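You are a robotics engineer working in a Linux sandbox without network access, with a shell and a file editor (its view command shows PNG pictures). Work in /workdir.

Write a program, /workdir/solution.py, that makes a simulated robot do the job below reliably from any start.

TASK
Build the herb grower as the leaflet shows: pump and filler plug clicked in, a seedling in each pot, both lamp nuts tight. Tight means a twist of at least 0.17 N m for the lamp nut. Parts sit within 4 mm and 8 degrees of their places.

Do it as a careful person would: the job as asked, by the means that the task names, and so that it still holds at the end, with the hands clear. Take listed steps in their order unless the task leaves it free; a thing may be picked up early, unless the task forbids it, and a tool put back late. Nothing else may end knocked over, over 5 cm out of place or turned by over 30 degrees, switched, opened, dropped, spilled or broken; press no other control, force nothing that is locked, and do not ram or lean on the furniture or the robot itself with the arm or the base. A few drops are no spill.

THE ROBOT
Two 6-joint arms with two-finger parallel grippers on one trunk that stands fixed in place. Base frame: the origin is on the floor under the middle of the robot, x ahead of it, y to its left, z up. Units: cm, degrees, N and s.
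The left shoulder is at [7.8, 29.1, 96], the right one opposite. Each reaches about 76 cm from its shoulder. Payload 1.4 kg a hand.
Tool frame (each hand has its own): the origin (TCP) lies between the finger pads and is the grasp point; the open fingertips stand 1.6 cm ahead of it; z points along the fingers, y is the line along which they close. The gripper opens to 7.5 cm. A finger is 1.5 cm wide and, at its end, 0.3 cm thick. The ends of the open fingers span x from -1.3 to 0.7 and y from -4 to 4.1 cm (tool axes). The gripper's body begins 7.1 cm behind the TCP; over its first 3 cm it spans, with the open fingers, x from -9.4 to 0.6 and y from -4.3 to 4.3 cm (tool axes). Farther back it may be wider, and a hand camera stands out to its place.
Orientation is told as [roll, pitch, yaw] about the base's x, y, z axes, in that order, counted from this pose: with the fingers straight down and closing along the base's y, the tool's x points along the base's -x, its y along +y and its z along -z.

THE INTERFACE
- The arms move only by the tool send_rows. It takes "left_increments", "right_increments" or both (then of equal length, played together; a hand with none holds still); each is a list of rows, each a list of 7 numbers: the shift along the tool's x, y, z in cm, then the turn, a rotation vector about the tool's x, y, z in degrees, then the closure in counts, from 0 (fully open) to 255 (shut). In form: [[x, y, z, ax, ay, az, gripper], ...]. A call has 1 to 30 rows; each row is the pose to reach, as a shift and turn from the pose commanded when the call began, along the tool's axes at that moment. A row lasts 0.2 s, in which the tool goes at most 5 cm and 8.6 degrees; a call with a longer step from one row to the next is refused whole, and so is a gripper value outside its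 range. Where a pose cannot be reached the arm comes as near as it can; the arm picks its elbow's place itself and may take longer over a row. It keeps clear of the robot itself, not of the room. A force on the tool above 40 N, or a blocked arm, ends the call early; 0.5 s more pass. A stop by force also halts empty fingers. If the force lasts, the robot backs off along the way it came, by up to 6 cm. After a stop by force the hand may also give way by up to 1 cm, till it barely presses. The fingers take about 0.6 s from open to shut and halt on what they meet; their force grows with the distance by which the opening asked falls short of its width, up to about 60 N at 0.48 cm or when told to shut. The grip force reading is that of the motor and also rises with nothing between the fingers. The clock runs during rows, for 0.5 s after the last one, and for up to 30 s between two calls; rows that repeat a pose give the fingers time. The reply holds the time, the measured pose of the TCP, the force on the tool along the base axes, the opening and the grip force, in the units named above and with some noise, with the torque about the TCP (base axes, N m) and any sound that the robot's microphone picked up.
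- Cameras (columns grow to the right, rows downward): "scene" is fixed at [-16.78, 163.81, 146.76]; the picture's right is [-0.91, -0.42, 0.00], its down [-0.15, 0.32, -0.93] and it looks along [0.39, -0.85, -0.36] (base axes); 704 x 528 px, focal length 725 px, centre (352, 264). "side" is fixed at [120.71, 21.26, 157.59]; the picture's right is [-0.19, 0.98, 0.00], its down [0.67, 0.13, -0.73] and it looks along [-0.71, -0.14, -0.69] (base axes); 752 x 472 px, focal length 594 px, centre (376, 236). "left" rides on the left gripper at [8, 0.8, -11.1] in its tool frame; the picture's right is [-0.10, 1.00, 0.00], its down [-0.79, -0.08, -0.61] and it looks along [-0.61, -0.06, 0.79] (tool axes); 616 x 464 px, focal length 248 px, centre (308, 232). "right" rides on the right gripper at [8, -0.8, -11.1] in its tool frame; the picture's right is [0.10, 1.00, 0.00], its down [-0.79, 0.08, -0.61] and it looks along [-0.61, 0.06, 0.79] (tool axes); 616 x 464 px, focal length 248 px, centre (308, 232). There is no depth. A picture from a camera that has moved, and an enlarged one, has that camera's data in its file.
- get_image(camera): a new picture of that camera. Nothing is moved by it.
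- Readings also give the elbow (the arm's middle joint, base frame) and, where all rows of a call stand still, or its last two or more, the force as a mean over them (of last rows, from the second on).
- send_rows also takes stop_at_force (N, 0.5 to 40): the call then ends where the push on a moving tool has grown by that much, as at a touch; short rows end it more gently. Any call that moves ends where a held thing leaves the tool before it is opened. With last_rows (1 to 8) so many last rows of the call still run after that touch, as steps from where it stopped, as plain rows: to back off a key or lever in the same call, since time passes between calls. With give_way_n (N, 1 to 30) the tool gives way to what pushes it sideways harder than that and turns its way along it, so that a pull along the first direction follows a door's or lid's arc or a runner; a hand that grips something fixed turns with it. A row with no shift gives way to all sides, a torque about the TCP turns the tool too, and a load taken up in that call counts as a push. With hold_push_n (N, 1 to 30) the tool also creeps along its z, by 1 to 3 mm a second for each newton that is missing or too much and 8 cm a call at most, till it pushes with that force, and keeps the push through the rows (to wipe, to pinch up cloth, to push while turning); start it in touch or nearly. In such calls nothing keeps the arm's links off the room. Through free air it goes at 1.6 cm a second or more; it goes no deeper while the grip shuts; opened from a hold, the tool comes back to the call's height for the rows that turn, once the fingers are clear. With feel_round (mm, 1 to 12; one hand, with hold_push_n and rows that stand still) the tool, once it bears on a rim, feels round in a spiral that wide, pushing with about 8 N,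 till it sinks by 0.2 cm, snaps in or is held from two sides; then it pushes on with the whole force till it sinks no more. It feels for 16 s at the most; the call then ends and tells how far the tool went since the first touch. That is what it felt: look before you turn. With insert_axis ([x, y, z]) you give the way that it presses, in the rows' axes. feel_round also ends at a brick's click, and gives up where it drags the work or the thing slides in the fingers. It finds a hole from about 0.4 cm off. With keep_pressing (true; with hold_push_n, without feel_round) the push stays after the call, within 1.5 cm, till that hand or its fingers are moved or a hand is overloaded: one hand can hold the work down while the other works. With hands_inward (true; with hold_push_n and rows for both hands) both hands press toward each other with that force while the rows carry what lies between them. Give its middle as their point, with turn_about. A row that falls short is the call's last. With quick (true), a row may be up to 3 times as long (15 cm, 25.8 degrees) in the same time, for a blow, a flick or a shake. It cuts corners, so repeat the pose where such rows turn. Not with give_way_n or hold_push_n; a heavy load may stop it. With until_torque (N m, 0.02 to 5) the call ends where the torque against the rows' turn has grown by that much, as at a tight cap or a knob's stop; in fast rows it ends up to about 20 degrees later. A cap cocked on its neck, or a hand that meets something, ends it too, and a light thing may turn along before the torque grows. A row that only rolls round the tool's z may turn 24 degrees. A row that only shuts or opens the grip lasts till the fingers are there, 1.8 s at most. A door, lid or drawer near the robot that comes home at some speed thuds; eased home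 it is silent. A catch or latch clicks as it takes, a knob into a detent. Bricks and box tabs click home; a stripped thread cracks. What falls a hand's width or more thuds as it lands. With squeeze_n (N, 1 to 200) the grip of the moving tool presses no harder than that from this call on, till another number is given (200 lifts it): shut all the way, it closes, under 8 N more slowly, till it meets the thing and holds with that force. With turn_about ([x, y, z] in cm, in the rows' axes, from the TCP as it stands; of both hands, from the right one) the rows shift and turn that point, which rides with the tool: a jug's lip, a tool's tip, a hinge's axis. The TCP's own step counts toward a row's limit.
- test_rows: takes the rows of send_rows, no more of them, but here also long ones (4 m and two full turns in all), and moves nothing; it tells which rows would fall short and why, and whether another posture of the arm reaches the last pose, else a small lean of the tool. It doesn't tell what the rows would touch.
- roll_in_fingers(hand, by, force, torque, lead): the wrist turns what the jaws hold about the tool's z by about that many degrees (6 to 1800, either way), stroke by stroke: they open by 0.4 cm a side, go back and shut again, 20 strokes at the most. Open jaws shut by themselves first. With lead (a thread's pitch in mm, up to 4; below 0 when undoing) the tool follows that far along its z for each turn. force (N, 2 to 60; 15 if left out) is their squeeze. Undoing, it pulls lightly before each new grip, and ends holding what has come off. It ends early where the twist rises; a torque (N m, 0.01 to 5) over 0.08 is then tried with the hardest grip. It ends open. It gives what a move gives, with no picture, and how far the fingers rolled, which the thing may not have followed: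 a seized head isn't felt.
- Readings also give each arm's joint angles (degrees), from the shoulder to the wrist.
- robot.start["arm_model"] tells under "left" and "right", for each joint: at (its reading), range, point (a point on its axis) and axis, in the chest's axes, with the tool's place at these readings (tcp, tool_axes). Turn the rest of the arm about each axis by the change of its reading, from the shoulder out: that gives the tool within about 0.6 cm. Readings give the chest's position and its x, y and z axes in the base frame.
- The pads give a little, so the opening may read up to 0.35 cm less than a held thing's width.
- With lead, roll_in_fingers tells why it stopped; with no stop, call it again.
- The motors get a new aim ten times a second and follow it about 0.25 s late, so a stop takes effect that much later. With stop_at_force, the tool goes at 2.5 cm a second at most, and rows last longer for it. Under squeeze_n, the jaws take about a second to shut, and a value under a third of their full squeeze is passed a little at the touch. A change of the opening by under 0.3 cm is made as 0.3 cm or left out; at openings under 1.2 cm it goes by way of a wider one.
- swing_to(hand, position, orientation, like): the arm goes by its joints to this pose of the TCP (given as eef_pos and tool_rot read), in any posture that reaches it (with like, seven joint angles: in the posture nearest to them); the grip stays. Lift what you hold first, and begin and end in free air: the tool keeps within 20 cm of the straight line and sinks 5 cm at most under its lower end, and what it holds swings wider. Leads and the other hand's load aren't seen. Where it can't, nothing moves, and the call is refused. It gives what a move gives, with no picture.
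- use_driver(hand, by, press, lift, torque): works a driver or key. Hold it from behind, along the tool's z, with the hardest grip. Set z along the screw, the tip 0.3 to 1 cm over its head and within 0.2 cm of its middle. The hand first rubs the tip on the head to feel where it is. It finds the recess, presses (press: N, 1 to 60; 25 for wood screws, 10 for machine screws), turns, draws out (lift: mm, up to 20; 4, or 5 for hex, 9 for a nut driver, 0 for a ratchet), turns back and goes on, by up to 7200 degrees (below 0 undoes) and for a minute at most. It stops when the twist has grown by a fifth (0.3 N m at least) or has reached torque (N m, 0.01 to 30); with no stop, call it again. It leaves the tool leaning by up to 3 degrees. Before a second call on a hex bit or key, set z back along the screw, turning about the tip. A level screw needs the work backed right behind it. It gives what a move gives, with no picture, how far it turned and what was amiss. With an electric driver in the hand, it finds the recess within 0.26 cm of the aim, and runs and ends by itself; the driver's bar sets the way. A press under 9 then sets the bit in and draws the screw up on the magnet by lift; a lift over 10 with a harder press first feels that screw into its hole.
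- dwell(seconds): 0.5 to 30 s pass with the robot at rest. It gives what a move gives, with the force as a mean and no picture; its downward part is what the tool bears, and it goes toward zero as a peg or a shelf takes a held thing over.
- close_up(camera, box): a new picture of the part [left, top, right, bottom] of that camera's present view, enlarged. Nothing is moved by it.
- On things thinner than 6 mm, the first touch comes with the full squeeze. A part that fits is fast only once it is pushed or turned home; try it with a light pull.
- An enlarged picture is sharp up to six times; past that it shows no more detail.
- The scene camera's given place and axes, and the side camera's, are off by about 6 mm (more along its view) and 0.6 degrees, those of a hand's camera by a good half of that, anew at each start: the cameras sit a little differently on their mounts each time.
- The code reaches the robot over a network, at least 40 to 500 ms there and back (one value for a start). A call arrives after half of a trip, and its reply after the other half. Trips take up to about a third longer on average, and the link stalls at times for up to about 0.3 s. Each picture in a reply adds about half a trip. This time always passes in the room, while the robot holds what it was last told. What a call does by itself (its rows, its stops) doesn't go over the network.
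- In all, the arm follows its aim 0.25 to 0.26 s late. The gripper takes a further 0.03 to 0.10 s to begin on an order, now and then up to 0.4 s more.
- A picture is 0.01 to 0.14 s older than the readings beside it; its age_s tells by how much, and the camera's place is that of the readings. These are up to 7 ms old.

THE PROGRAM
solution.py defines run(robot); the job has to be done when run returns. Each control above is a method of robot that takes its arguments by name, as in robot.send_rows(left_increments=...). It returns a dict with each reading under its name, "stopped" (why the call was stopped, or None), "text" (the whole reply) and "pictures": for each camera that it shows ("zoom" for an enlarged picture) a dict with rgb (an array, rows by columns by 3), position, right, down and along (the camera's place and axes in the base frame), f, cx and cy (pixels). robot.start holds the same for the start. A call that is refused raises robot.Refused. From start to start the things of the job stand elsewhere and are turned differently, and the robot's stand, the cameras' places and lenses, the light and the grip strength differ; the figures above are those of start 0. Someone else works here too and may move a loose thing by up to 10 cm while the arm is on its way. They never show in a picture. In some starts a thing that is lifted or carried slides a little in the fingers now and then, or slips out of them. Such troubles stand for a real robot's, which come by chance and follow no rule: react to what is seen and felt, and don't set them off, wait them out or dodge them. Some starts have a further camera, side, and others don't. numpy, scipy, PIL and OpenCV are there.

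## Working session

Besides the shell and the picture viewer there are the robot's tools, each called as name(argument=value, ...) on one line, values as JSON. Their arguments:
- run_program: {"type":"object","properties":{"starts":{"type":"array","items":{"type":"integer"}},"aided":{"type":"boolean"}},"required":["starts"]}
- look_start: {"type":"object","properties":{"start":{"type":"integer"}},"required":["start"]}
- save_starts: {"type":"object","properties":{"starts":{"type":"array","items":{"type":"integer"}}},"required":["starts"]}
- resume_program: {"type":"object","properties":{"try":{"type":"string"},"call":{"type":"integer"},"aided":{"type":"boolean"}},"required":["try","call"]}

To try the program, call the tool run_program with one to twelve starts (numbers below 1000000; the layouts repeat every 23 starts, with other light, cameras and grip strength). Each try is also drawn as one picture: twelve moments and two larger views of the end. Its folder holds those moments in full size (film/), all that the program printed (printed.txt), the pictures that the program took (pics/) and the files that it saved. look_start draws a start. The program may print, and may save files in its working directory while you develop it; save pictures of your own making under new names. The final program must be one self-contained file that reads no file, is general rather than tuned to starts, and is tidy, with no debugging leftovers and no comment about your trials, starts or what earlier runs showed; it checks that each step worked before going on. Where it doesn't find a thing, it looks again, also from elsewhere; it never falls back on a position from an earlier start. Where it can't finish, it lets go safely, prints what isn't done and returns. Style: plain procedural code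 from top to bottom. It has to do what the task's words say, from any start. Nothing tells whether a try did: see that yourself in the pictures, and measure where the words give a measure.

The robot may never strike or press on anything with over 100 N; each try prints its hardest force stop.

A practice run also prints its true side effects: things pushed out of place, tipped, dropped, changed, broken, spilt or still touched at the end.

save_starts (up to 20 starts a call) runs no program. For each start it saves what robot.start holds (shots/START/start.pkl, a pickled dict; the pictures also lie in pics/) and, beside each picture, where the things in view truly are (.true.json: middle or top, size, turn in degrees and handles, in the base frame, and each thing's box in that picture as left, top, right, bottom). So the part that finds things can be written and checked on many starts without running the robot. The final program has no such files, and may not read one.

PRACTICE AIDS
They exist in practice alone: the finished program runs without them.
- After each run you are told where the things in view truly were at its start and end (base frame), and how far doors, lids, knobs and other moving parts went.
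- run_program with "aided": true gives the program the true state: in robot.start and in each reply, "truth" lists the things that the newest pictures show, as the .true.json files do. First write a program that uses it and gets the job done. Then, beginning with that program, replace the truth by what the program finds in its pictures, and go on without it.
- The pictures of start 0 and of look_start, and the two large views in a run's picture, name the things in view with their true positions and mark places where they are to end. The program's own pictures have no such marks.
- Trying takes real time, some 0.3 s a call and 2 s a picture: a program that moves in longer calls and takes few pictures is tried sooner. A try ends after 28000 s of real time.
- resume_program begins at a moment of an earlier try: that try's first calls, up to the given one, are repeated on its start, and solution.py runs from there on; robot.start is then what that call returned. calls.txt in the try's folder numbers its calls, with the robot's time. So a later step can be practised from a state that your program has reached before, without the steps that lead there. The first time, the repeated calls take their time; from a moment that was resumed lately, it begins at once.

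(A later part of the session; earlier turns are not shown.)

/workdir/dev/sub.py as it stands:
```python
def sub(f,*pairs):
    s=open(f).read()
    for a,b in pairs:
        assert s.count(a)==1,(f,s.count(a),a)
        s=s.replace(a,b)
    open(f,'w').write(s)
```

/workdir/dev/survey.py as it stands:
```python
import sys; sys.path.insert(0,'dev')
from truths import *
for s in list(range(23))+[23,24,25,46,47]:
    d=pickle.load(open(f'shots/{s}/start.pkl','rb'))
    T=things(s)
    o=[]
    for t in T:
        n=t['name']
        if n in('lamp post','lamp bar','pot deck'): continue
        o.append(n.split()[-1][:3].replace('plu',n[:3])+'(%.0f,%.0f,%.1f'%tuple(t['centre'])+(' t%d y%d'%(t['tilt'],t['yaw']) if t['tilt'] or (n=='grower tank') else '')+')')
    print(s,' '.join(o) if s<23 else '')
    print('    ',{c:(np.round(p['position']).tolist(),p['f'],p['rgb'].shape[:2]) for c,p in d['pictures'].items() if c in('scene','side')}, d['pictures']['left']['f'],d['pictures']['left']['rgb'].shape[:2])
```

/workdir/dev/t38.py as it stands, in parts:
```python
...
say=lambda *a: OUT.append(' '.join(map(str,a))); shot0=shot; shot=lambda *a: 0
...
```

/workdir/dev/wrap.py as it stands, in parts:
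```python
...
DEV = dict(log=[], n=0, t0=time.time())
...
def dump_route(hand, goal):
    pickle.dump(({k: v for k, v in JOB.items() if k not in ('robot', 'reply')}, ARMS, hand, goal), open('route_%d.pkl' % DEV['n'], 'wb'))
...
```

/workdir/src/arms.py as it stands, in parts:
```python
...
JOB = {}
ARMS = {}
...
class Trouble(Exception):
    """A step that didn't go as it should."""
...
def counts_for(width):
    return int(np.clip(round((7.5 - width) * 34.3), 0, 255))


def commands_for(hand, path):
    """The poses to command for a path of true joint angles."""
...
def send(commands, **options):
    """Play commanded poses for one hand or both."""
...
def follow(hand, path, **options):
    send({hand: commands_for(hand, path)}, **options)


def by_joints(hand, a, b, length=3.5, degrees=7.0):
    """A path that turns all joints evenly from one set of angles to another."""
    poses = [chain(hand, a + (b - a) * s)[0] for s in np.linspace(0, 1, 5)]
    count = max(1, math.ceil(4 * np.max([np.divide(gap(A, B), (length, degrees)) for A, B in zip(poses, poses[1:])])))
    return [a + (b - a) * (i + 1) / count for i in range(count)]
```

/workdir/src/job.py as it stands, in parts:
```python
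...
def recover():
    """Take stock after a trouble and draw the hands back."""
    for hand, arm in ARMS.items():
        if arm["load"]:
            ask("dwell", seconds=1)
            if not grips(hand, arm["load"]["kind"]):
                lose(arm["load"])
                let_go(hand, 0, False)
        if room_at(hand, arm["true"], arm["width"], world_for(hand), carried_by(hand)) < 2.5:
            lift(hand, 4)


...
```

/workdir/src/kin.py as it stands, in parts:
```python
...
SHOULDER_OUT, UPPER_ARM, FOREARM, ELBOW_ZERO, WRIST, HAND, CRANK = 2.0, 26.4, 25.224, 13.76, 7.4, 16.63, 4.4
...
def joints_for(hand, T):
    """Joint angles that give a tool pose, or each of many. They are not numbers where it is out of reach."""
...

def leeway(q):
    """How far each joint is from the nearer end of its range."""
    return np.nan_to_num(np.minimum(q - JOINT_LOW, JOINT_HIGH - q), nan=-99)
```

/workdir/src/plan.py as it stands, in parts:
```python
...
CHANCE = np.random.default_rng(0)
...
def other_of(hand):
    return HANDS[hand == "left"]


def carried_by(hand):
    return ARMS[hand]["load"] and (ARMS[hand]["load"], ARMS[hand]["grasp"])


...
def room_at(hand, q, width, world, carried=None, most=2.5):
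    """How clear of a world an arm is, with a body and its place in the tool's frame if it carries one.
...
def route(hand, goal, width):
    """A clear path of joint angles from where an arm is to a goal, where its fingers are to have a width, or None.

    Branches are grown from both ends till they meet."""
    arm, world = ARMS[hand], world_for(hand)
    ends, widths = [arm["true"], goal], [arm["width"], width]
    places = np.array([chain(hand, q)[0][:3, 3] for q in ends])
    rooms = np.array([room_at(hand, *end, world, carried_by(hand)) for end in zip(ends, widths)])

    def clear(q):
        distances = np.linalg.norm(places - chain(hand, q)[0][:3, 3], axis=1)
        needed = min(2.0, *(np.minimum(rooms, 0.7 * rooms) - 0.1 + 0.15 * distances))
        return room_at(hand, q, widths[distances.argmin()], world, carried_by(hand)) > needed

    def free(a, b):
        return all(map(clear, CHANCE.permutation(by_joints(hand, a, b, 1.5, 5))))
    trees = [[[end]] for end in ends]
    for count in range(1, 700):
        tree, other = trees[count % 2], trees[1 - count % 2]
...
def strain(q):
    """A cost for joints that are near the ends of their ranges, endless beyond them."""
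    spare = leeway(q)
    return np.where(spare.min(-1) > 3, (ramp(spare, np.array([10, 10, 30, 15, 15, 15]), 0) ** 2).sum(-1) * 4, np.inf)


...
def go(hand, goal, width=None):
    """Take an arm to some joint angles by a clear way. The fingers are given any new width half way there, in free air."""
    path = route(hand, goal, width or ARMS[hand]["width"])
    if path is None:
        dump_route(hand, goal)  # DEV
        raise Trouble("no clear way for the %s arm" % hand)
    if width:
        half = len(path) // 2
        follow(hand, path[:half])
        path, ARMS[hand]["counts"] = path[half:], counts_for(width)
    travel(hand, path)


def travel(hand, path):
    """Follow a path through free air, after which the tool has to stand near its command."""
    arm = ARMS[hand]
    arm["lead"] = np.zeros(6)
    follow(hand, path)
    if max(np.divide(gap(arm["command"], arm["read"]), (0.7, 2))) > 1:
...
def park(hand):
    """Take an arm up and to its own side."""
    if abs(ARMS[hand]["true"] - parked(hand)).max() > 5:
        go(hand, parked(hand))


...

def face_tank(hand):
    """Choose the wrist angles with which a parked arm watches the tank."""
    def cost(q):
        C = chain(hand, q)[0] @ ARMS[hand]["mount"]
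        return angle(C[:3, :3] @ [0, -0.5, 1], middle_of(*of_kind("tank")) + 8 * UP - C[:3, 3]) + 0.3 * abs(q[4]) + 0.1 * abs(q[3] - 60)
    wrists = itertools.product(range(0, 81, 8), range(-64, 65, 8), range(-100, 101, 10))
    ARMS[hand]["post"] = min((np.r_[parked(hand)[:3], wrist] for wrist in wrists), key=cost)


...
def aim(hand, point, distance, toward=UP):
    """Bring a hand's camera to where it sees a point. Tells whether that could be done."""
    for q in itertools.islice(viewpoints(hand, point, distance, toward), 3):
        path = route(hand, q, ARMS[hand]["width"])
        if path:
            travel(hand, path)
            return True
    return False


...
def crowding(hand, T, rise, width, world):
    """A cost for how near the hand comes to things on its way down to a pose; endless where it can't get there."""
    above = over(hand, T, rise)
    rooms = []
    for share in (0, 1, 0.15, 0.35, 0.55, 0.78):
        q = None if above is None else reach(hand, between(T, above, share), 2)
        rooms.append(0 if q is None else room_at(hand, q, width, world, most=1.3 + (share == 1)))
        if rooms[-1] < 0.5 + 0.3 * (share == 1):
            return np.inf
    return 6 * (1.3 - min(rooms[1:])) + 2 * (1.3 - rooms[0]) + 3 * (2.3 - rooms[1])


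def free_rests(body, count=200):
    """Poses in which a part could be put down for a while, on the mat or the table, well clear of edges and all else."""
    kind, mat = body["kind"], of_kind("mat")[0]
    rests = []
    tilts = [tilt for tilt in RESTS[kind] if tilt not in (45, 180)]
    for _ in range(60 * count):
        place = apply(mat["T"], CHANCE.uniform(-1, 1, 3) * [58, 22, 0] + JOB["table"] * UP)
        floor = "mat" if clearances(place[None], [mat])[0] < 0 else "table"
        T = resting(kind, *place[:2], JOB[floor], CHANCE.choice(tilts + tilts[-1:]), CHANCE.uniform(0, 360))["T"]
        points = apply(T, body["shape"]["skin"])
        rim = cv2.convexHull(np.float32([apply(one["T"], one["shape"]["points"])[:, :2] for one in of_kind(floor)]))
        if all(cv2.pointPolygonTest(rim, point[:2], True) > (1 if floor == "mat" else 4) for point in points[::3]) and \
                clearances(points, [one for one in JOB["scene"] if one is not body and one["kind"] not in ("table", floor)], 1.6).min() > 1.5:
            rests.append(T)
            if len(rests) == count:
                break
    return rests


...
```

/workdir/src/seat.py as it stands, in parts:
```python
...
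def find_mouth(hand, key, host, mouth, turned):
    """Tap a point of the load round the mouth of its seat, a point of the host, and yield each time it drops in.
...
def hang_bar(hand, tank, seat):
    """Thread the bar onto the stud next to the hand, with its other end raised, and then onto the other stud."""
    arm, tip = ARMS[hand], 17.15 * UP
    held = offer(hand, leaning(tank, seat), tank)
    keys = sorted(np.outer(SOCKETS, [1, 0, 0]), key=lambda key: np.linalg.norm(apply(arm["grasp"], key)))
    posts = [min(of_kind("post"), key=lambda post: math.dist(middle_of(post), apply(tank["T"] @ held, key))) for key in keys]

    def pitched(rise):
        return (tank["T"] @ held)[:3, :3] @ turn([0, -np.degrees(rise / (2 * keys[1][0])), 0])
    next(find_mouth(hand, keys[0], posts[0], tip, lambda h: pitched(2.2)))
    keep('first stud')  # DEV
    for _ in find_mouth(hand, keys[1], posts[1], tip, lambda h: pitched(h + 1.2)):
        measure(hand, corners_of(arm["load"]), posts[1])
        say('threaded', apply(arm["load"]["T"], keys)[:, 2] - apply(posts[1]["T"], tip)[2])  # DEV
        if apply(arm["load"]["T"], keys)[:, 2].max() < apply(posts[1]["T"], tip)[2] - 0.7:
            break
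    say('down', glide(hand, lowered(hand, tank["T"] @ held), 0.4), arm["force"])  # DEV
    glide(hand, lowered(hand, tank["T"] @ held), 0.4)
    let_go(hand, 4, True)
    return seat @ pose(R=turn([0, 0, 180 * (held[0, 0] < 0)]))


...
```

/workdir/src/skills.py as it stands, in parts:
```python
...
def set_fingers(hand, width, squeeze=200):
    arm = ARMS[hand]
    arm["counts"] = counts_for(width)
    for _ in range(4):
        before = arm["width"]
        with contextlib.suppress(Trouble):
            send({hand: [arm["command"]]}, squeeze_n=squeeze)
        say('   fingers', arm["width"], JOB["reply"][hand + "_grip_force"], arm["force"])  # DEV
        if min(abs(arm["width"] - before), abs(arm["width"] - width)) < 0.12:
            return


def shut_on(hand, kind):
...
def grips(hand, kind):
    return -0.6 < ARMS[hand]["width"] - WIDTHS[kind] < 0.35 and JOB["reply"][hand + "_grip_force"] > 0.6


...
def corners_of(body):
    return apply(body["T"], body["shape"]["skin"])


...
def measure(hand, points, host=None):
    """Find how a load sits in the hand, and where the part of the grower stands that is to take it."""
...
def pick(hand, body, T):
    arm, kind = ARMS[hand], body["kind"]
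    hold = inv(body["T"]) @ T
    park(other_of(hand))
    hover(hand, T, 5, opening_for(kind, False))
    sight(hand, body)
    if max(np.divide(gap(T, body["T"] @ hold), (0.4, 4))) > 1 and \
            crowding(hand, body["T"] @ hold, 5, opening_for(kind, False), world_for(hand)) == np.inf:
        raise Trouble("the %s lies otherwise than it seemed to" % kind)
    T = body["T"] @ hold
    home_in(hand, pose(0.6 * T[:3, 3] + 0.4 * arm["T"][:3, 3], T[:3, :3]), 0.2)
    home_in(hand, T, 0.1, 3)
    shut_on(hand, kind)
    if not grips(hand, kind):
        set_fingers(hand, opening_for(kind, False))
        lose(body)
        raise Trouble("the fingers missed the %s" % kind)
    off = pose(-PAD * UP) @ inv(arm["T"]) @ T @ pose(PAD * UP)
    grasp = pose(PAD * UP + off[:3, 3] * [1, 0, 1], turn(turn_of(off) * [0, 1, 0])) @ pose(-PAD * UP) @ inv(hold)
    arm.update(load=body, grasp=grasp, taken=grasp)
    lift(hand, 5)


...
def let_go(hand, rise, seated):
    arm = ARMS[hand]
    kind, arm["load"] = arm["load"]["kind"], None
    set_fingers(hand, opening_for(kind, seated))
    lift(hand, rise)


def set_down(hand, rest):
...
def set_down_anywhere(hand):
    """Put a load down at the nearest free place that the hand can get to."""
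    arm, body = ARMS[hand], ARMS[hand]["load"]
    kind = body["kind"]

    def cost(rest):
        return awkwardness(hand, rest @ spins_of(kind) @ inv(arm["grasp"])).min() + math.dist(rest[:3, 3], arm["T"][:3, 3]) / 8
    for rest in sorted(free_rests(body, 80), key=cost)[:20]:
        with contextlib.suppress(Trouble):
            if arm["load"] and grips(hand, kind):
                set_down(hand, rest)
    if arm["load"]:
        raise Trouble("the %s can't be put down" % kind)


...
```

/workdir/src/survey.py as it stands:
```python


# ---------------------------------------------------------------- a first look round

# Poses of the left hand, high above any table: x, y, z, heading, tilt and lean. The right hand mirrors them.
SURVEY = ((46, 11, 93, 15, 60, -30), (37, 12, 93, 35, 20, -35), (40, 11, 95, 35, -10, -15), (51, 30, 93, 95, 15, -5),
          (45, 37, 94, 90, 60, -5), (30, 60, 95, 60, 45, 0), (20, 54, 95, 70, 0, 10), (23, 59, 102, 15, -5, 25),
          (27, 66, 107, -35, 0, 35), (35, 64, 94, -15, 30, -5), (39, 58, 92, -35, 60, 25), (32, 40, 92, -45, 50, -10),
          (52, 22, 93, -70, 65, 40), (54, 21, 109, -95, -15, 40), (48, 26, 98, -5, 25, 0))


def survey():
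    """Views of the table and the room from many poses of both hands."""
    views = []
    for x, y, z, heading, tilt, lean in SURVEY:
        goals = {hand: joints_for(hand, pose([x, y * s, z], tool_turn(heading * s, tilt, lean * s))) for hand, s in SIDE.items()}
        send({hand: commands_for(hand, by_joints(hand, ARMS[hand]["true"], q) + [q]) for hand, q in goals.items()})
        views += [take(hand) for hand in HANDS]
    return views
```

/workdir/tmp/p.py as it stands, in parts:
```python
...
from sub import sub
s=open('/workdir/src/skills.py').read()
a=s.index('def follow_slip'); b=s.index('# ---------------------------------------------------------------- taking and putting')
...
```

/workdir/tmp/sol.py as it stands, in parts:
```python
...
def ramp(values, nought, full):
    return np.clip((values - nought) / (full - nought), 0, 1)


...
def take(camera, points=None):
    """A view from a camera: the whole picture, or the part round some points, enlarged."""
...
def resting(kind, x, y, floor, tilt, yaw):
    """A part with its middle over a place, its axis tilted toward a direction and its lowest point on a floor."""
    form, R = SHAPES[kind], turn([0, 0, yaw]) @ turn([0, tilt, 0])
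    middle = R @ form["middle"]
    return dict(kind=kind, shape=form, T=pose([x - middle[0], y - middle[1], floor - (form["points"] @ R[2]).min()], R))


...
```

```bash
cd /workdir && cat src/find.py src/fit.py
```

```text
# ---------------------------------------------------------------- finding the parts

LOOK_ALIKES = (("tank",), ("deck",), ("bar",), ("plug",), ("nut",), ("pot", "pump", "seedling"), ("post",))
ALL_NUDGES = np.vstack([np.zeros(6), np.eye(6), -np.eye(6)])
LEVEL_NUDGES = ALL_NUDGES[~ALL_NUDGES[:, 2:5].any(1)]


def resting(kind, x, y, floor, tilt, yaw):
    """A part with its middle over a place, its axis tilted toward a direction and its lowest point on a floor."""
    form, R = SHAPES[kind], turn([0, 0, yaw]) @ turn([0, tilt, 0])
    middle = R @ form["middle"]
    return dict(kind=kind, shape=form, T=pose([x - middle[0], y - middle[1], floor - (form["points"] @ R[2]).min()], R))


def colour_map(views, z, known):
    """For each cell of the map at a height, how far the views agree on each colour there, leaving out known solids."""
    total = np.zeros((*MAP_SIZE, OTHER + 1), np.float32)
    for view in views:
        shown = np.float32(~view["hidden"])
        for pixels, depth in (project(view, points) for points in known):
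            if depth.max() > 1:
                cv2.fillConvexPoly(shown, cv2.convexHull(np.int32(np.round(pixels[depth > 1]))), 0)
        rgb, weight = from_above(view, view["smooth"], z), from_above(view, cv2.erode(shown, None), z) * sharpness(view, z)
        total[weight > 0.1] += colours_of(rgb[weight > 0.1] * view["gain"]) * weight[weight > 0.1, None]
    return total / (total[..., OTHER:] + 0.2)


def likely_places(kind, colours):
    """Places and directions at which a colour map looks most like a part from above."""
    size = int(SHAPES[kind]["radius"] / CELL) + 8
    cells = (np.indices((2 * size + 1,) * 2).reshape(2, -1).T - size) * CELL
    rays = unit(np.c_[cells, np.full(len(cells), -500)])
    best, yaws = np.zeros(MAP_SIZE, np.float32), np.zeros(MAP_SIZE)
    for yaw in range(0, 180, 4) if size > 25 else (0,):
        seen = cast(500 * UP, rays, [resting(kind, 0, 0, 0, RESTS[kind][0], yaw)])[2].reshape(2 * size + 1, -1)
        inside = seen != OTHER
        around = ndimage.binary_dilation(inside, iterations=7) & ~ndimage.binary_dilation(inside, iterations=2)
        score = sum(cv2.filter2D(colours[..., colour] ** 2, -1, (seen == colour) / inside.sum() - around / around.sum())
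                    for colour in np.unique(seen[inside]))
        yaws[score > best] = yaw
        best = np.maximum(best, score)
    peaks = (best == ndimage.maximum_filter(best, 13)) & (best > 0.12) & JOB["on table"]
    return np.c_[MAP[peaks], yaws[peaks]][np.argsort(-best[peaks])]


def best_views(views, point, count=6):
    """The nearest views that show a point."""
    def shows(view):
        pixel, depth = project(view, point)
        return in_picture(view, pixel, depth, 10) and not view["hidden"][int(pixel[1]), int(pixel[0])]
    return sorted(filter(shows, views), key=lambda view: np.linalg.norm(view["eye"]["T"][:3, 3] - point) / view["f"])[:count]


def patches_of(views, point, radius, scene):
    """Bundles of sight lines round a point, with the colours seen and what the known things explain of them."""
    patches = []
    spacing = max(0.3, radius / 25)
    for view in views:
        origin = view["eye"]["T"][:3, 3]
        across = np.linalg.svd([point - origin])[2][1:]
        grid = np.mgrid[-radius:radius:spacing, -radius:radius:spacing].reshape(2, -1).T
        points = point + grid[np.linalg.norm(grid, axis=1) < radius] @ across
        pixels, depth = project(view, points)
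        u, v = np.clip(np.round(pixels), 0, view["size"] - 1).astype(int).T
        keep = in_picture(view, pixels, depth) & ~view["hidden"][v, u]
        rays, suits = unit(points[keep] - origin), colours_of(view["smooth"][v[keep], u[keep]] * view["gain"])
        suits[:, OTHER] = 0.5
        depth, _, colour = cast(origin, rays, scene)
        patches.append(dict(origin=origin, rays=rays, suits=suits, depth=depth, area=spacing ** 2 / len(views),
                            explained=suits[np.arange(len(rays)), colour]))
    return patches


def likeness(body, patches):
    """How much more of the patches a body would explain, and how much of them it would cover, in cm2."""
    gain, area = 0.0, 0.0
    for patch in patches:
        depth, _, colour = cast(patch["origin"], patch["rays"], [body])
        k = np.flatnonzero(depth < patch["depth"])
        gain += (patch["suits"][k, colour[k]] - patch["explained"][k]).sum() * patch["area"]
        area += len(k) * patch["area"]
    return gain, area


def identify(views, guesses, nudges):
    """The part that best explains what the views show at one place, from guesses that are nudged about and fitted."""
    radius = max(guess["shape"]["radius"] for guess in guesses)
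    patches = patches_of(views, np.mean([middle_of(guess) for guess in guesses], axis=0), radius + 2, JOB["scene"])
    tried = []
    for guess in sorted(guesses, key=lambda guess: -likeness(guess, patches)[0]):
        if len(tried) < 5 and all(other["kind"] != guess["kind"] or angle(other["T"][:3, 2], guess["T"][:3, 2]) > 40
                                  for other in tried):
            for step in (1.0, 1.0, 0.7, 0.5, 0.3) * (len(nudges) // 6):
                nudged = [shifted(about(middle_of(guess), by[3:] * 40 / radius) @ guess["T"], by[:3]) for by in step * nudges]
                guess["T"] = max(nudged, key=lambda T: likeness(dict(guess, T=T), patches)[0])
            tried.append(fitted(guess, views, patches))
    best = max(tried, key=merit)
    if best["kind"] in ("pump", "post", "plug"):
        tried.append(fitted(dict(best, T=best["T"] @ about(best["shape"]["middle"] - 0.25 * UP, [180, 0, 0])), views, patches))
    print('     ',middle_of(best),len(views),*['%s %d g%.1f s%.2f m%.2f|'%(g['kind'],angle(g['T'][:3,2],UP),g['gain'],g['gain']/(g['area']+.01),g['match']) for g in sorted(tried,key=merit)[::-1][:3]])  # DEV
    return max(tried, key=merit)


def fitted(guess, views, patches):
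    tilting = 40 / max(guess["shape"]["radius"], 2)
    fit(views, [alone(guess, 1.5, 1.5, 0.7, tilting, tilting, 30)], JOB["scene"], (1.0, 0.7, 0.4, 0.25), True)
    guess["gain"], guess["area"] = likeness(guess, patches)
    return guess


def merit(guess):
    return guess["gain"] * (0.3 + guess["match"])


def admit(body, views, least):
    """Add a part to the scene if it fits well enough, set squarely on its floor if it fits about as well that way."""
    if body["match"] > least and body["gain"] > 0.3 + 0.3 * body["area"]:
        kind, T, middle = body["kind"], body["T"], middle_of(body)
        tilt = min((tilt for tilt in RESTS[kind] if tilt != 45), key=lambda tilt: abs(tilt - angle(T[:3, 2], UP)))
        yaw = np.degrees(np.arctan2(*T[1::-1, 2 if tilt % 180 else 0]))
        square = min((resting(kind, *middle[:2], JOB["table"] + floor, tilt, yaw) for floor in (0, 0.9, 1.7)),
                     key=lambda one: math.dist(middle_of(one), middle))
        fit(views, [alone(square, 0.5, 0.5, 0.02, 0.02, 0.02, 10)], JOB["scene"], (0.5, 0.25), True)
        apart = max(math.dist(middle_of(square), middle), angle(square["T"][:3, 2], T[:3, 2]) / 20)
        body["square"] = apart < (1 if square["match"] > body["match"] - 0.08 else 0.35)
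        if SYMMETRY.get(kind, 180) < 90:
            body["T"] = pose(T[:3, 3], turn(np.degrees(np.arctan2(*T[1::-1, 2])) * UP) @ turn([0, angle(T[:3, 2], UP), 0]))
        JOB["scene"].append(dict(body, T=square["T"]) if body["square"] else body)


def of_kind(*kinds):
    return [body for body in JOB["scene"] if body["kind"] in kinds]


def missing(kinds):
    return [kind for kind in kinds for _ in range(COUNTS[kind] - len(of_kind(kind)))]


def find_parts(views):
    """Add to the scene those missing parts that the views show lying free, the plainest first."""
    for kinds, least in itertools.product(LOOK_ALIKES, (0.72, 0.6, 0.45)):
        if not missing(kinds):
            continue
        z = JOB["table"] + HEIGHTS[kinds[0]]
        known = [apply(body["T"], body["shape"]["skin"]) for body in of_kind(*COUNTS, "board")]
        for x, y, yaw in likely_places(kinds[0], colour_map(views, z, known))[:len(missing(kinds)) + 3]:
            near = best_views(views, np.array([x, y, z]))
            guesses = [resting(kind, x, y, JOB["table"] + floor, tilt, yaw + spin) for kind in sorted(set(missing(kinds)))
                       for tilt in RESTS[kind] for floor in ((0.5, 1.6) if kind == "post" else (0.1, 0.9))
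                       for spin in (range(0, 360, 180 if kind == "post" else 30) if tilt % 180 else (0,))]
            if guesses and len(near) > 1:
                admit(identify(near, guesses, LEVEL_NUDGES), near, least)


def find_fallen(views, kind, place):
    """Add to the scene a part that lies anyhow near a place, on or in other things: there the views show its colour unexplained."""
    form = SHAPES[kind]
    points = np.mgrid[-20:20:0.8, -20:20:0.8, 0.6:23:0.8].reshape(3, -1).T + [*place[:2], JOB["table"]]
    room = clearances(points, JOB["scene"], 5)
    points = points[(room > 0.2) & (room < min(form["radius"] + 1, 5))]
    votes, voters = np.zeros(len(points)), np.full(len(points), 0.5)
    for view in views:
        origin, (pixels, depth) = view["eye"]["T"][:3, 3], project(view, points)
        u, v = np.clip(np.round(pixels), 0, view["size"] - 1).astype(int).T
        met, _, colour = cast(origin, unit(points - origin), JOB["scene"])
        suits = colours_of(view["smooth"][v, u] * view["gain"])
        shown = in_picture(view, pixels, depth) & ~view["hidden"][v, u] & (met > np.linalg.norm(points - origin, axis=1))
        votes += shown * suits[:, form["solids"][0]["colour"]] * (1 - 0.6 * suits[np.arange(len(points)), colour])
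        voters += shown
    votes /= voters
    wanted = len(missing([kind]))
    for _ in range(3):
        if len(missing([kind])) < wanted or np.sum(votes > 0.5) < 3:
            return
        cloud = points[votes > max(0.5, 0.75 * votes.max())]
        cloud = cloud[max(KDTree(cloud).query_ball_point(cloud, form["radius"]), key=len)]
        middle = cloud.mean(0)
        yaw = np.degrees(np.arctan2(*np.linalg.svd(cloud - middle, full_matrices=False)[2][0, 1::-1]))
        turns = [turn([0, 0, yaw + spin]) @ turn([0, tilt, 0]) for tilt in (0, 40, 65, 90, 115, 140, 180)
                 for spin in (range(0, 360, 30) if tilt % 180 else (0,))]
        near = best_views(views, middle)
        if len(near) > 1:
            admit(identify(near, [dict(kind=kind, shape=form, T=pose(middle, R) @ pose(-form["middle"])) for R in turns], ALL_NUDGES), near, 0.5)
        votes[np.linalg.norm(points - middle, axis=1) < form["radius"] + 1] = 0


def forget(body):
    JOB["scene"] = [other for other in JOB["scene"] if other is not body]


# ---------------------------------------------------------------- fitting shapes to pictures

CONTRASTS = np.array([[0.33, 0.7, -0.35], [0.33, -0.7, -0.35], [0.33, 0.0, 0.7]], np.float32)
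SWELL = 0.04  # how much fatter or thinner than its shape a thing may look


def outline(body, view, scene):
    """Points on the edges of a body that a view should show, with the colours expected on both sides.

    A face that is seen nearly edge on mirrors the room, so no colour is expected of it."""
    origin = view["eye"]["T"][:3, 3]
    eye = apply(inv(body["T"]), origin)
    a, b, left, right = body["shape"]["edges"].transpose(1, 0, 2)
    sees_left, sees_right = ((eye - a) * left).sum(1) > 0, ((eye - a) * right).sum(1) > 0
    shown = (sees_left != sees_right) | (sees_left & ((left * right).sum(1) < 0.5))
    a, b = a[shown], b[shown]
    spacing = np.maximum(4 * np.linalg.norm((a + b) / 2 - eye, axis=1) / view["f"], 0.05 + body["shape"]["radius"] / 80)
    local, which = along_edges(a, b, spacing)
    points = apply(body["T"], local)
    pixels, depth = project(view, points)
    keep = in_picture(view, pixels, depth)
    if keep.sum() < 6:
        return None
    local, points, pixels, depth, which = local[keep], points[keep], pixels[keep], depth[keep], which[keep]
    tangent = unit(project(view, points + 0.01 * unit(b - a)[which] @ body["T"][:3, :3].T)[0] - pixels)
    normal = tangent[:, ::-1] * [1, -1]
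    scale = view["f"] / depth
    aside = np.maximum(1.2, 0.05 * scale)[:, None] * normal
    bodies = [body] + [other for other in scene if other is not body] + view["arms"]
    met, who, colour = [v.reshape(5, -1) for v in
                        cast(origin, rays_of(view, np.vstack([pixels + k * aside for k in (0, -1, 1, -3, 3)])), bodies)]
    distance = np.linalg.norm(points - origin, axis=1)
    covered = (who > 0) & (met < distance - 0.3) & (who >= len(bodies) - len(view["arms"]))
    keep = (met[0] > distance - 0.15) & ~covered.any(0) & (who[1:3] == 0).any(0)
    keep &= (colour[1] != colour[2]) | ~np.isin(colour[1], (BLACK, BROWN))
    colour[1:3][(who[1:3] == who[3:]) & (np.abs(met[1:3] - met[3:]) * scale > 7 * np.linalg.norm(aside, axis=1))] = OTHER
    if keep.sum() < 6:
        return None
    return dict(body=body, view=view, local=local[keep], pixels=pixels[keep], normal=normal[keep], scale=scale[keep],
                colours=colour[1:3, keep].T, outward=(who[1, keep] == 0) * 1.0 - (who[2, keep] == 0))


def search_edges(line, reach):
    """Look across an outline, `reach` cm to either side, for the three likeliest edges at each point."""
    step = np.maximum(0.6, reach * line["scale"] / 14)
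    steps = np.arange(-17, 18)
    across = line["pixels"][:, None] + (step[:, None] * steps)[..., None] * line["normal"][:, None]
    sideways = (line["normal"][:, ::-1] * [1, -1] * np.maximum(1.2, 0.04 * line["scale"])[:, None])[:, None]
    rgb = sum(sample(line["view"]["smooth"], across + k * sideways) * line["view"]["gain"] for k in (-1, 0, 1)) / 3
    slope = np.linalg.norm((rgb[:, 2:] - rgb[:, :-2]) @ CONTRASTS, axis=2)
    before, here, after = slope[:, 1:-3], slope[:, 2:-2], slope[:, 3:-1]
    place = (steps[3:-3] + np.clip(0.5 * (after - before) / np.maximum(2 * here - before - after, 1e-3), -0.5, 0.5))
    place *= step[:, None]
    score = here ** 2 / (here ** 2 + 12.0 ** 2) * (here >= before) * (here > after) * (here > 4)
    score *= np.abs(place) < (reach * line["scale"] + 2)[:, None]
    suits = np.take_along_axis(colours_of(rgb), line["colours"][:, None], 2)
    unknown = line["colours"] == OTHER
    suits -= 0.7 * suits[..., ::-1] * (unknown > unknown[:, ::-1])[:, None]
    score *= (0.15 + 0.85 * suits[:, :-6, 0]) * (0.15 + 0.85 * suits[:, 6:, 1])
    best = np.argsort(-score, axis=1)[:, :3]
    line["found"], line["score"] = np.take_along_axis(place, best, 1), np.take_along_axis(score, best, 1)


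def alone(body, *doubt):
    """A group of one body, with its doubt told about its middle."""
    return [body], doubt, pose(middle_of(body))


def fit(views, groups, scene, reaches=(0.6, 0.25, 0.1), steady=False):
    """Move bodies, and within their doubt the cameras, till the outlines lie on the edges in the pictures.

    A group holds bodies that move as one, how far they may be from where they are believed to be, in cm and degrees,
    and the frame in which that is told. Each body is given the number of its outline points in view, the share of
    them that found an edge, and that share for the direction in which it is least."""
    eyes = {id(view["eye"]): view["eye"] for view in views}.values()
    bodies = [body for group in groups for body in group[0]]
    groups = groups + [([eye], (1e-3, 1e-3) if steady else eye["doubt"], eye["T"]) for eye in eyes]
    pivots = [frame[:3, 3].copy() for _, _, frame in groups]
    number = {id(thing): i for i, group in enumerate(groups) for thing in group[0]}
    firmness = block_diag(*[frame[:3, :3] / half ** 2 @ frame[:3, :3].T for _, doubt, frame in groups
                            for half in np.repeat(doubt, 6 // len(doubt)).reshape(2, 3)])
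    slots, moved = np.arange(len(firmness)).reshape(-1, 6), np.zeros(len(firmness))
    lines = []
    for reach in reaches:
        lines = [line for view in views for body in bodies for line in [outline(body, view, scene)] if line]
        for line in lines:
            search_edges(line, reach)
        for width in np.array([0.7, 0.5, 0.35, 0.25, 0.2]) * reach:
            H, g = firmness.copy(), -firmness @ moved
            for line in lines:
                body, view = line["body"], line["view"]
                C = view["eye"]["T"]
                points = apply(body["T"], line["local"])
                pixels, depth = project(view, points)
                misses = line["found"] - ((pixels - line["pixels"]) * line["normal"]).sum(1)[:, None]
                trust = line["score"] / (1 + misses ** 2 / (1 + (1.5 * width * line["scale"][:, None]) ** 2)) ** 2
                pick = np.arange(len(trust)), trust.argmax(1)
                noise = np.hypot(0.6, 0.03 * line["scale"])
                line["off"] = np.where(line["score"][pick] > 0.08, np.abs(misses[pick]) / noise, np.inf)
                weight = trust[pick] / noise ** 2 / (3 + len(noise) / (10 * body["shape"]["radius"]))
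                pull = np.c_[view["f"] * line["normal"], -((pixels - view["centre"]) * line["normal"]).sum(1)]
                pull = line["pull"] = pull / np.maximum(depth, 1)[:, None] @ C[:3, :3].T
                i, j = number[id(body)], number[id(view["eye"])]
                J = np.c_[pull, np.radians(np.cross(points - pivots[i], pull)), -pull, -np.radians(np.cross(points - pivots[j], pull))]
                k, swell = np.r_[slots[i], slots[j]], SWELL * line["outward"] * line["scale"]
                weighed = (J - np.outer(swell, swell * weight @ J) / (1 + swell * weight @ swell)) * weight[:, None]
                H[np.ix_(k, k)] += weighed.T @ J
                g[k] += weighed.T @ misses[pick]
            change = np.linalg.solve(H, g)
            moved += change
            for group, pivot, step in zip(groups, pivots, change.reshape(-1, 6)):
                for thing in group[0]:
                    thing["T"] = shifted(about(pivot, step[3:]) @ thing["T"], step[:3])
                pivot += step[:3]
    for body in bodies:
        off = np.concatenate([line["off"] for line in lines if line["body"] is body] + [[np.inf]])
        pull = unit(np.vstack([line["pull"] for line in lines if line["body"] is body] + [UP]))
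        near = off < 3.5
        shares = np.linalg.eigvals(np.linalg.solve(pull.T @ pull + np.eye(3), pull[near].T @ pull[near] + near.mean() * np.eye(3)))
        body.update(seen=len(off) - 1, match=np.mean(off < 2), weakest=shares.real.min())
    return lines
```

```bash
cd /workdir/dev && python - <<'EOF'
from sub import sub
sub('/workdir/src/kin.py',
 ('''def leeway(q):''','''def outreach(q):
    """How far the wrist's last joints are out from the axis of the first, which has to swing wildly when they come near it."""
    slopes = np.radians(np.cumsum(q[..., 1:4], axis=-1) - [0, ELBOW_ZERO, 0])
    return SHOULDER_OUT + np.sin(slopes) @ [UPPER_ARM, FOREARM, WRIST]


def leeway(q):'''))
sub('/workdir/src/plan.py',
 ('''        return room_at(hand, q, widths[distances.argmin()], world, carried_by(hand)) > needed
''','''        return outreach(q) > nearest and room_at(hand, q, widths[distances.argmin()], world, carried_by(hand)) > needed
'''),
 ('''for end in zip(ends, widths)])

''','''for end in zip(ends, widths)])
    nearest = min(9, *map(outreach, ends)) - 1

'''),
 ('''    return np.where(spare.min(-1) > 3, (ramp(spare, np.array([10, 10, 30, 15, 15, 15]), 0) ** 2).sum(-1) * 4, np.inf)''',
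  '''    cost = 4 * (ramp(spare, np.array([10, 10, 30, 15, 15, 15]), 0) ** 2).sum(-1)
    return np.where((spare.min(-1) > 3) & (outreach(q) > 7), cost, np.inf)'''),
 ('''        path = route(hand, q, ARMS[hand]["width"])
        if path:
            travel(hand, path)
            return True
''','''        with contextlib.suppress(Trouble):
            go(hand, q)
            return True
'''),
 ('''    path = route(hand, goal, width or ARMS[hand]["width"])
    if path is None:
        dump_route(hand, goal)  # DEV
        raise Trouble("no clear way for the %s arm" % hand)
    if width:
        half = len(path) // 2
        follow(hand, path[:half])
        path, ARMS[hand]["counts"] = path[half:], counts_for(width)
    travel(hand, path)


def travel(hand, path):
    """Follow a path through free air, after which the tool has to stand near its command."""
    arm = ARMS[hand]
    arm["lead"] = np.zeros(6)
''','''    arm = ARMS[hand]
    path = route(hand, goal, width or arm["width"])
    if path is None:
        say('no route', hand)  # DEV
        raise Trouble("no clear way for the %s arm" % hand)
    if width:
        half = len(path) // 2
        follow(hand, path[:half])
        path, arm["counts"] = path[half:], counts_for(width)
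    arm["lead"] = np.zeros(6)
'''),
 ('''    return 6 * (1.3 - min(rooms[1:])) + 2 * (1.3 - rooms[0]) + 3 * (2.3 - rooms[1])
''','''    stretch = ramp(leeway(joints_for(hand, above))[2], 22, 6)
    return 6 * (1.3 - min(rooms[1:])) + 2 * (1.3 - rooms[0]) + 3 * (2.3 - rooms[1]) + 6 * stretch
'''),
 ('''def free_rests(body, count=200):
    """Poses in which a part could be put down for a while, on the mat or the table, well clear of edges and all else."""''',
  '''def free_rests(body, count=200, tipped=0):
    """Poses in which a part could be put down for a while, on the mat or the table, well clear of edges and all else.

    They may be tipped by up to an angle, so that the part touches down with one edge."""'''),
 ('''        T = resting(kind, *place[:2], JOB[floor], CHANCE.choice(tilts + tilts[-1:]), CHANCE.uniform(0, 360))["T"]
''','''        tilt = CHANCE.choice(tilts + tilts[-1:]) + CHANCE.uniform(-tipped, tipped)
        T = resting(kind, *place[:2], JOB[floor], tilt, CHANCE.uniform(0, 360))["T"]
'''))
sub('/workdir/src/skills.py',
 ('''    for rest in sorted(free_rests(body, 80), key=cost)[:20]:
        with contextlib.suppress(Trouble):
            if arm["load"] and grips(hand, kind):
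                set_down(hand, rest)
    if arm["load"]:
''','''    for rest in (rest for tipped in (0, 20, 45) for rest in sorted(free_rests(body, 80, tipped), key=cost)[:15]):
        with contextlib.suppress(Trouble):
            set_down(hand, rest)
        if not (arm["load"] and grips(hand, kind)):
            break
    if arm["load"]:
'''))
sub('/workdir/src/seat.py',
 ('''    for _ in find_mouth(hand, keys[1], posts[1], tip, lambda h: pitched(h + 1.2)):
        measure(hand, corners_of(arm["load"]), posts[1])
''','''    for _ in itertools.islice(find_mouth(hand, keys[1], posts[1], tip, lambda h: pitched(h + 1.2)), 3):
        measure(hand, corners_of(arm["load"]), tank)
'''),
 ('''tip)[2] - 0.7:
            break
''','''tip)[2] - 0.7:
            break
    else:
        raise Trouble("the bar isn't on both studs")
'''))
sub('/workdir/src/survey.py',
 ('''        send({hand: commands_for(hand, by_joints(hand, ARMS[hand]["true"], q) + [q]) for hand, q in goals.items()})
''','''        with contextlib.suppress(Trouble):
            send({hand: commands_for(hand, by_joints(hand, ARMS[hand]["true"], q) + [q]) for hand, q in goals.items()})
'''))
sub('/workdir/src/job.py',
 ('''    park(other_of(hand))
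    return [take(hand)] if aim''','''    with contextlib.suppress(Trouble):
        park(other_of(hand))
    return [take(hand)] if aim'''),
 ('''        face_tank(hand)
        park(hand)
''','''        face_tank(hand)
        with contextlib.suppress(Trouble):
            park(hand)
'''),
 ('''                let_go(hand, 0, False)
        if room_at''','''                let_go(hand, 0, False)
        elif arm["counts"] > counts_for(arm["width"] - 0.5):
            set_fingers(hand, arm["width"] + 1.4)
        if room_at'''))
EOF
cd /workdir; grep -n "travel(" src/*.py; OMP_NUM_THREADS=1 python dev/t33.py 050 | tail -15; cat dev/t38.py
```

```text
pump [1, 1, 1, 1, 1, 2, 2, 3, 4, 4, 5, 6]
deck [1, 1, 1, 1, 1, 1, 1, 2, 4, 4, 4, 4]
plug [1, 1, 1, 1, 1, 1, 1, 1, 1, 1, 3, 7]
pot []
seedling []
post [1, 1, 1, 1, 1, 1, 1, 1, 1, 1, 1, 1, 1, 1, 1, 1, 2, 2, 2, 2, 3, 3, 3, 5]
bar [1, 1, 1, 1, 1, 1, 1, 1, 1, 1, 1, 1, 1, 1, 1, 1, 1, 1, 1, 1, 2, 2, 3]
stud2 [1, 1, 1, 1, 1, 1, 1, 1, 1, 1, 2, 2, 2, 20]
nut [1, 1, 1, 1, 1, 1, 1, 1, 1, 1, 1, 2, 2, 2, 2, 2, 3, 3, 3, 3, 8, 11]
# replay the measures made while a kind is held: t38.py KIND run...
from lib import *
import re
useall()
exec(open('/workdir/dev/wrap.py').read().split('_print = print')[0])
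say=lambda *a: OUT.append(' '.join(map(str,a))); shot0=shot; shot=lambda *a: 0
if os.environ.get('PRE'): exec(open(os.environ['PRE']).read())
kind=sys.argv[1]
for run in sys.argv[2:]:
    run=os.path.basename(run); R=Replay('/workdir/runs/'+run); log=open(R.run+'/log.txt').read().split('\n')
    ks=np.cumsum([0]+[len(r['pictures']) for _,_,r in R.log])
    for i,l in enumerate(log):
        if 'kept holding '+kind not in l: continue
        n=int(l[1:].split()[0]); R.start=R.log[n-1][2]; restore(R,run,n)
        hand=[h for h in HANDS if ARMS[h]['load']][0]
        for l2 in log[i+1:]:
            if 'kept STEP' in l2: break
            if 'slip?' not in l2: continue
            m=int(l2[1:].split()[0]); j=m-1
            while R.log[j][0]=='close_up': j-=1
            for jj in range(n,j+1):
                if 'left_eef_pos' in R.log[jj][2]:
                    for h in HANDS: ARMS[h]['way']=np.clip(ARMS[h]['way']+(joints_read(h,R.log[jj][2])-ARMS[h]['q'])/0.4,-1,1)
                    note(R.log[jj][2])
            n=j+1; DEV['truth']=R.log[m-1][2].get('truth'); DEV['n']=m
            R.i=j+1; R.k=ks[j+1]
            views=[take(R.log[k][1]['camera'],np.zeros((2,3))) for k in range(j+1,m)]
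            look=lambda *a: views
            hk=[s[1] for s in STEPS if s[0]==kind][0]
            if kind=='bar' and '| post' in log[log.index(l2)+1]: hk='post'
            host=min(of_kind(hk),key=lambda b:math.dist(middle_of(b),ARMS[hand]['T'][:3,3]))
            OUT=[]
            try: measure(hand,None,host)
            except Trouble as t: OUT.append(str(t))
            print(run[4:],m,re.sub(r'(\d\.\d\d)\d+(e-\d+)?',r'\1\2',' '.join(OUT))[:230])
```

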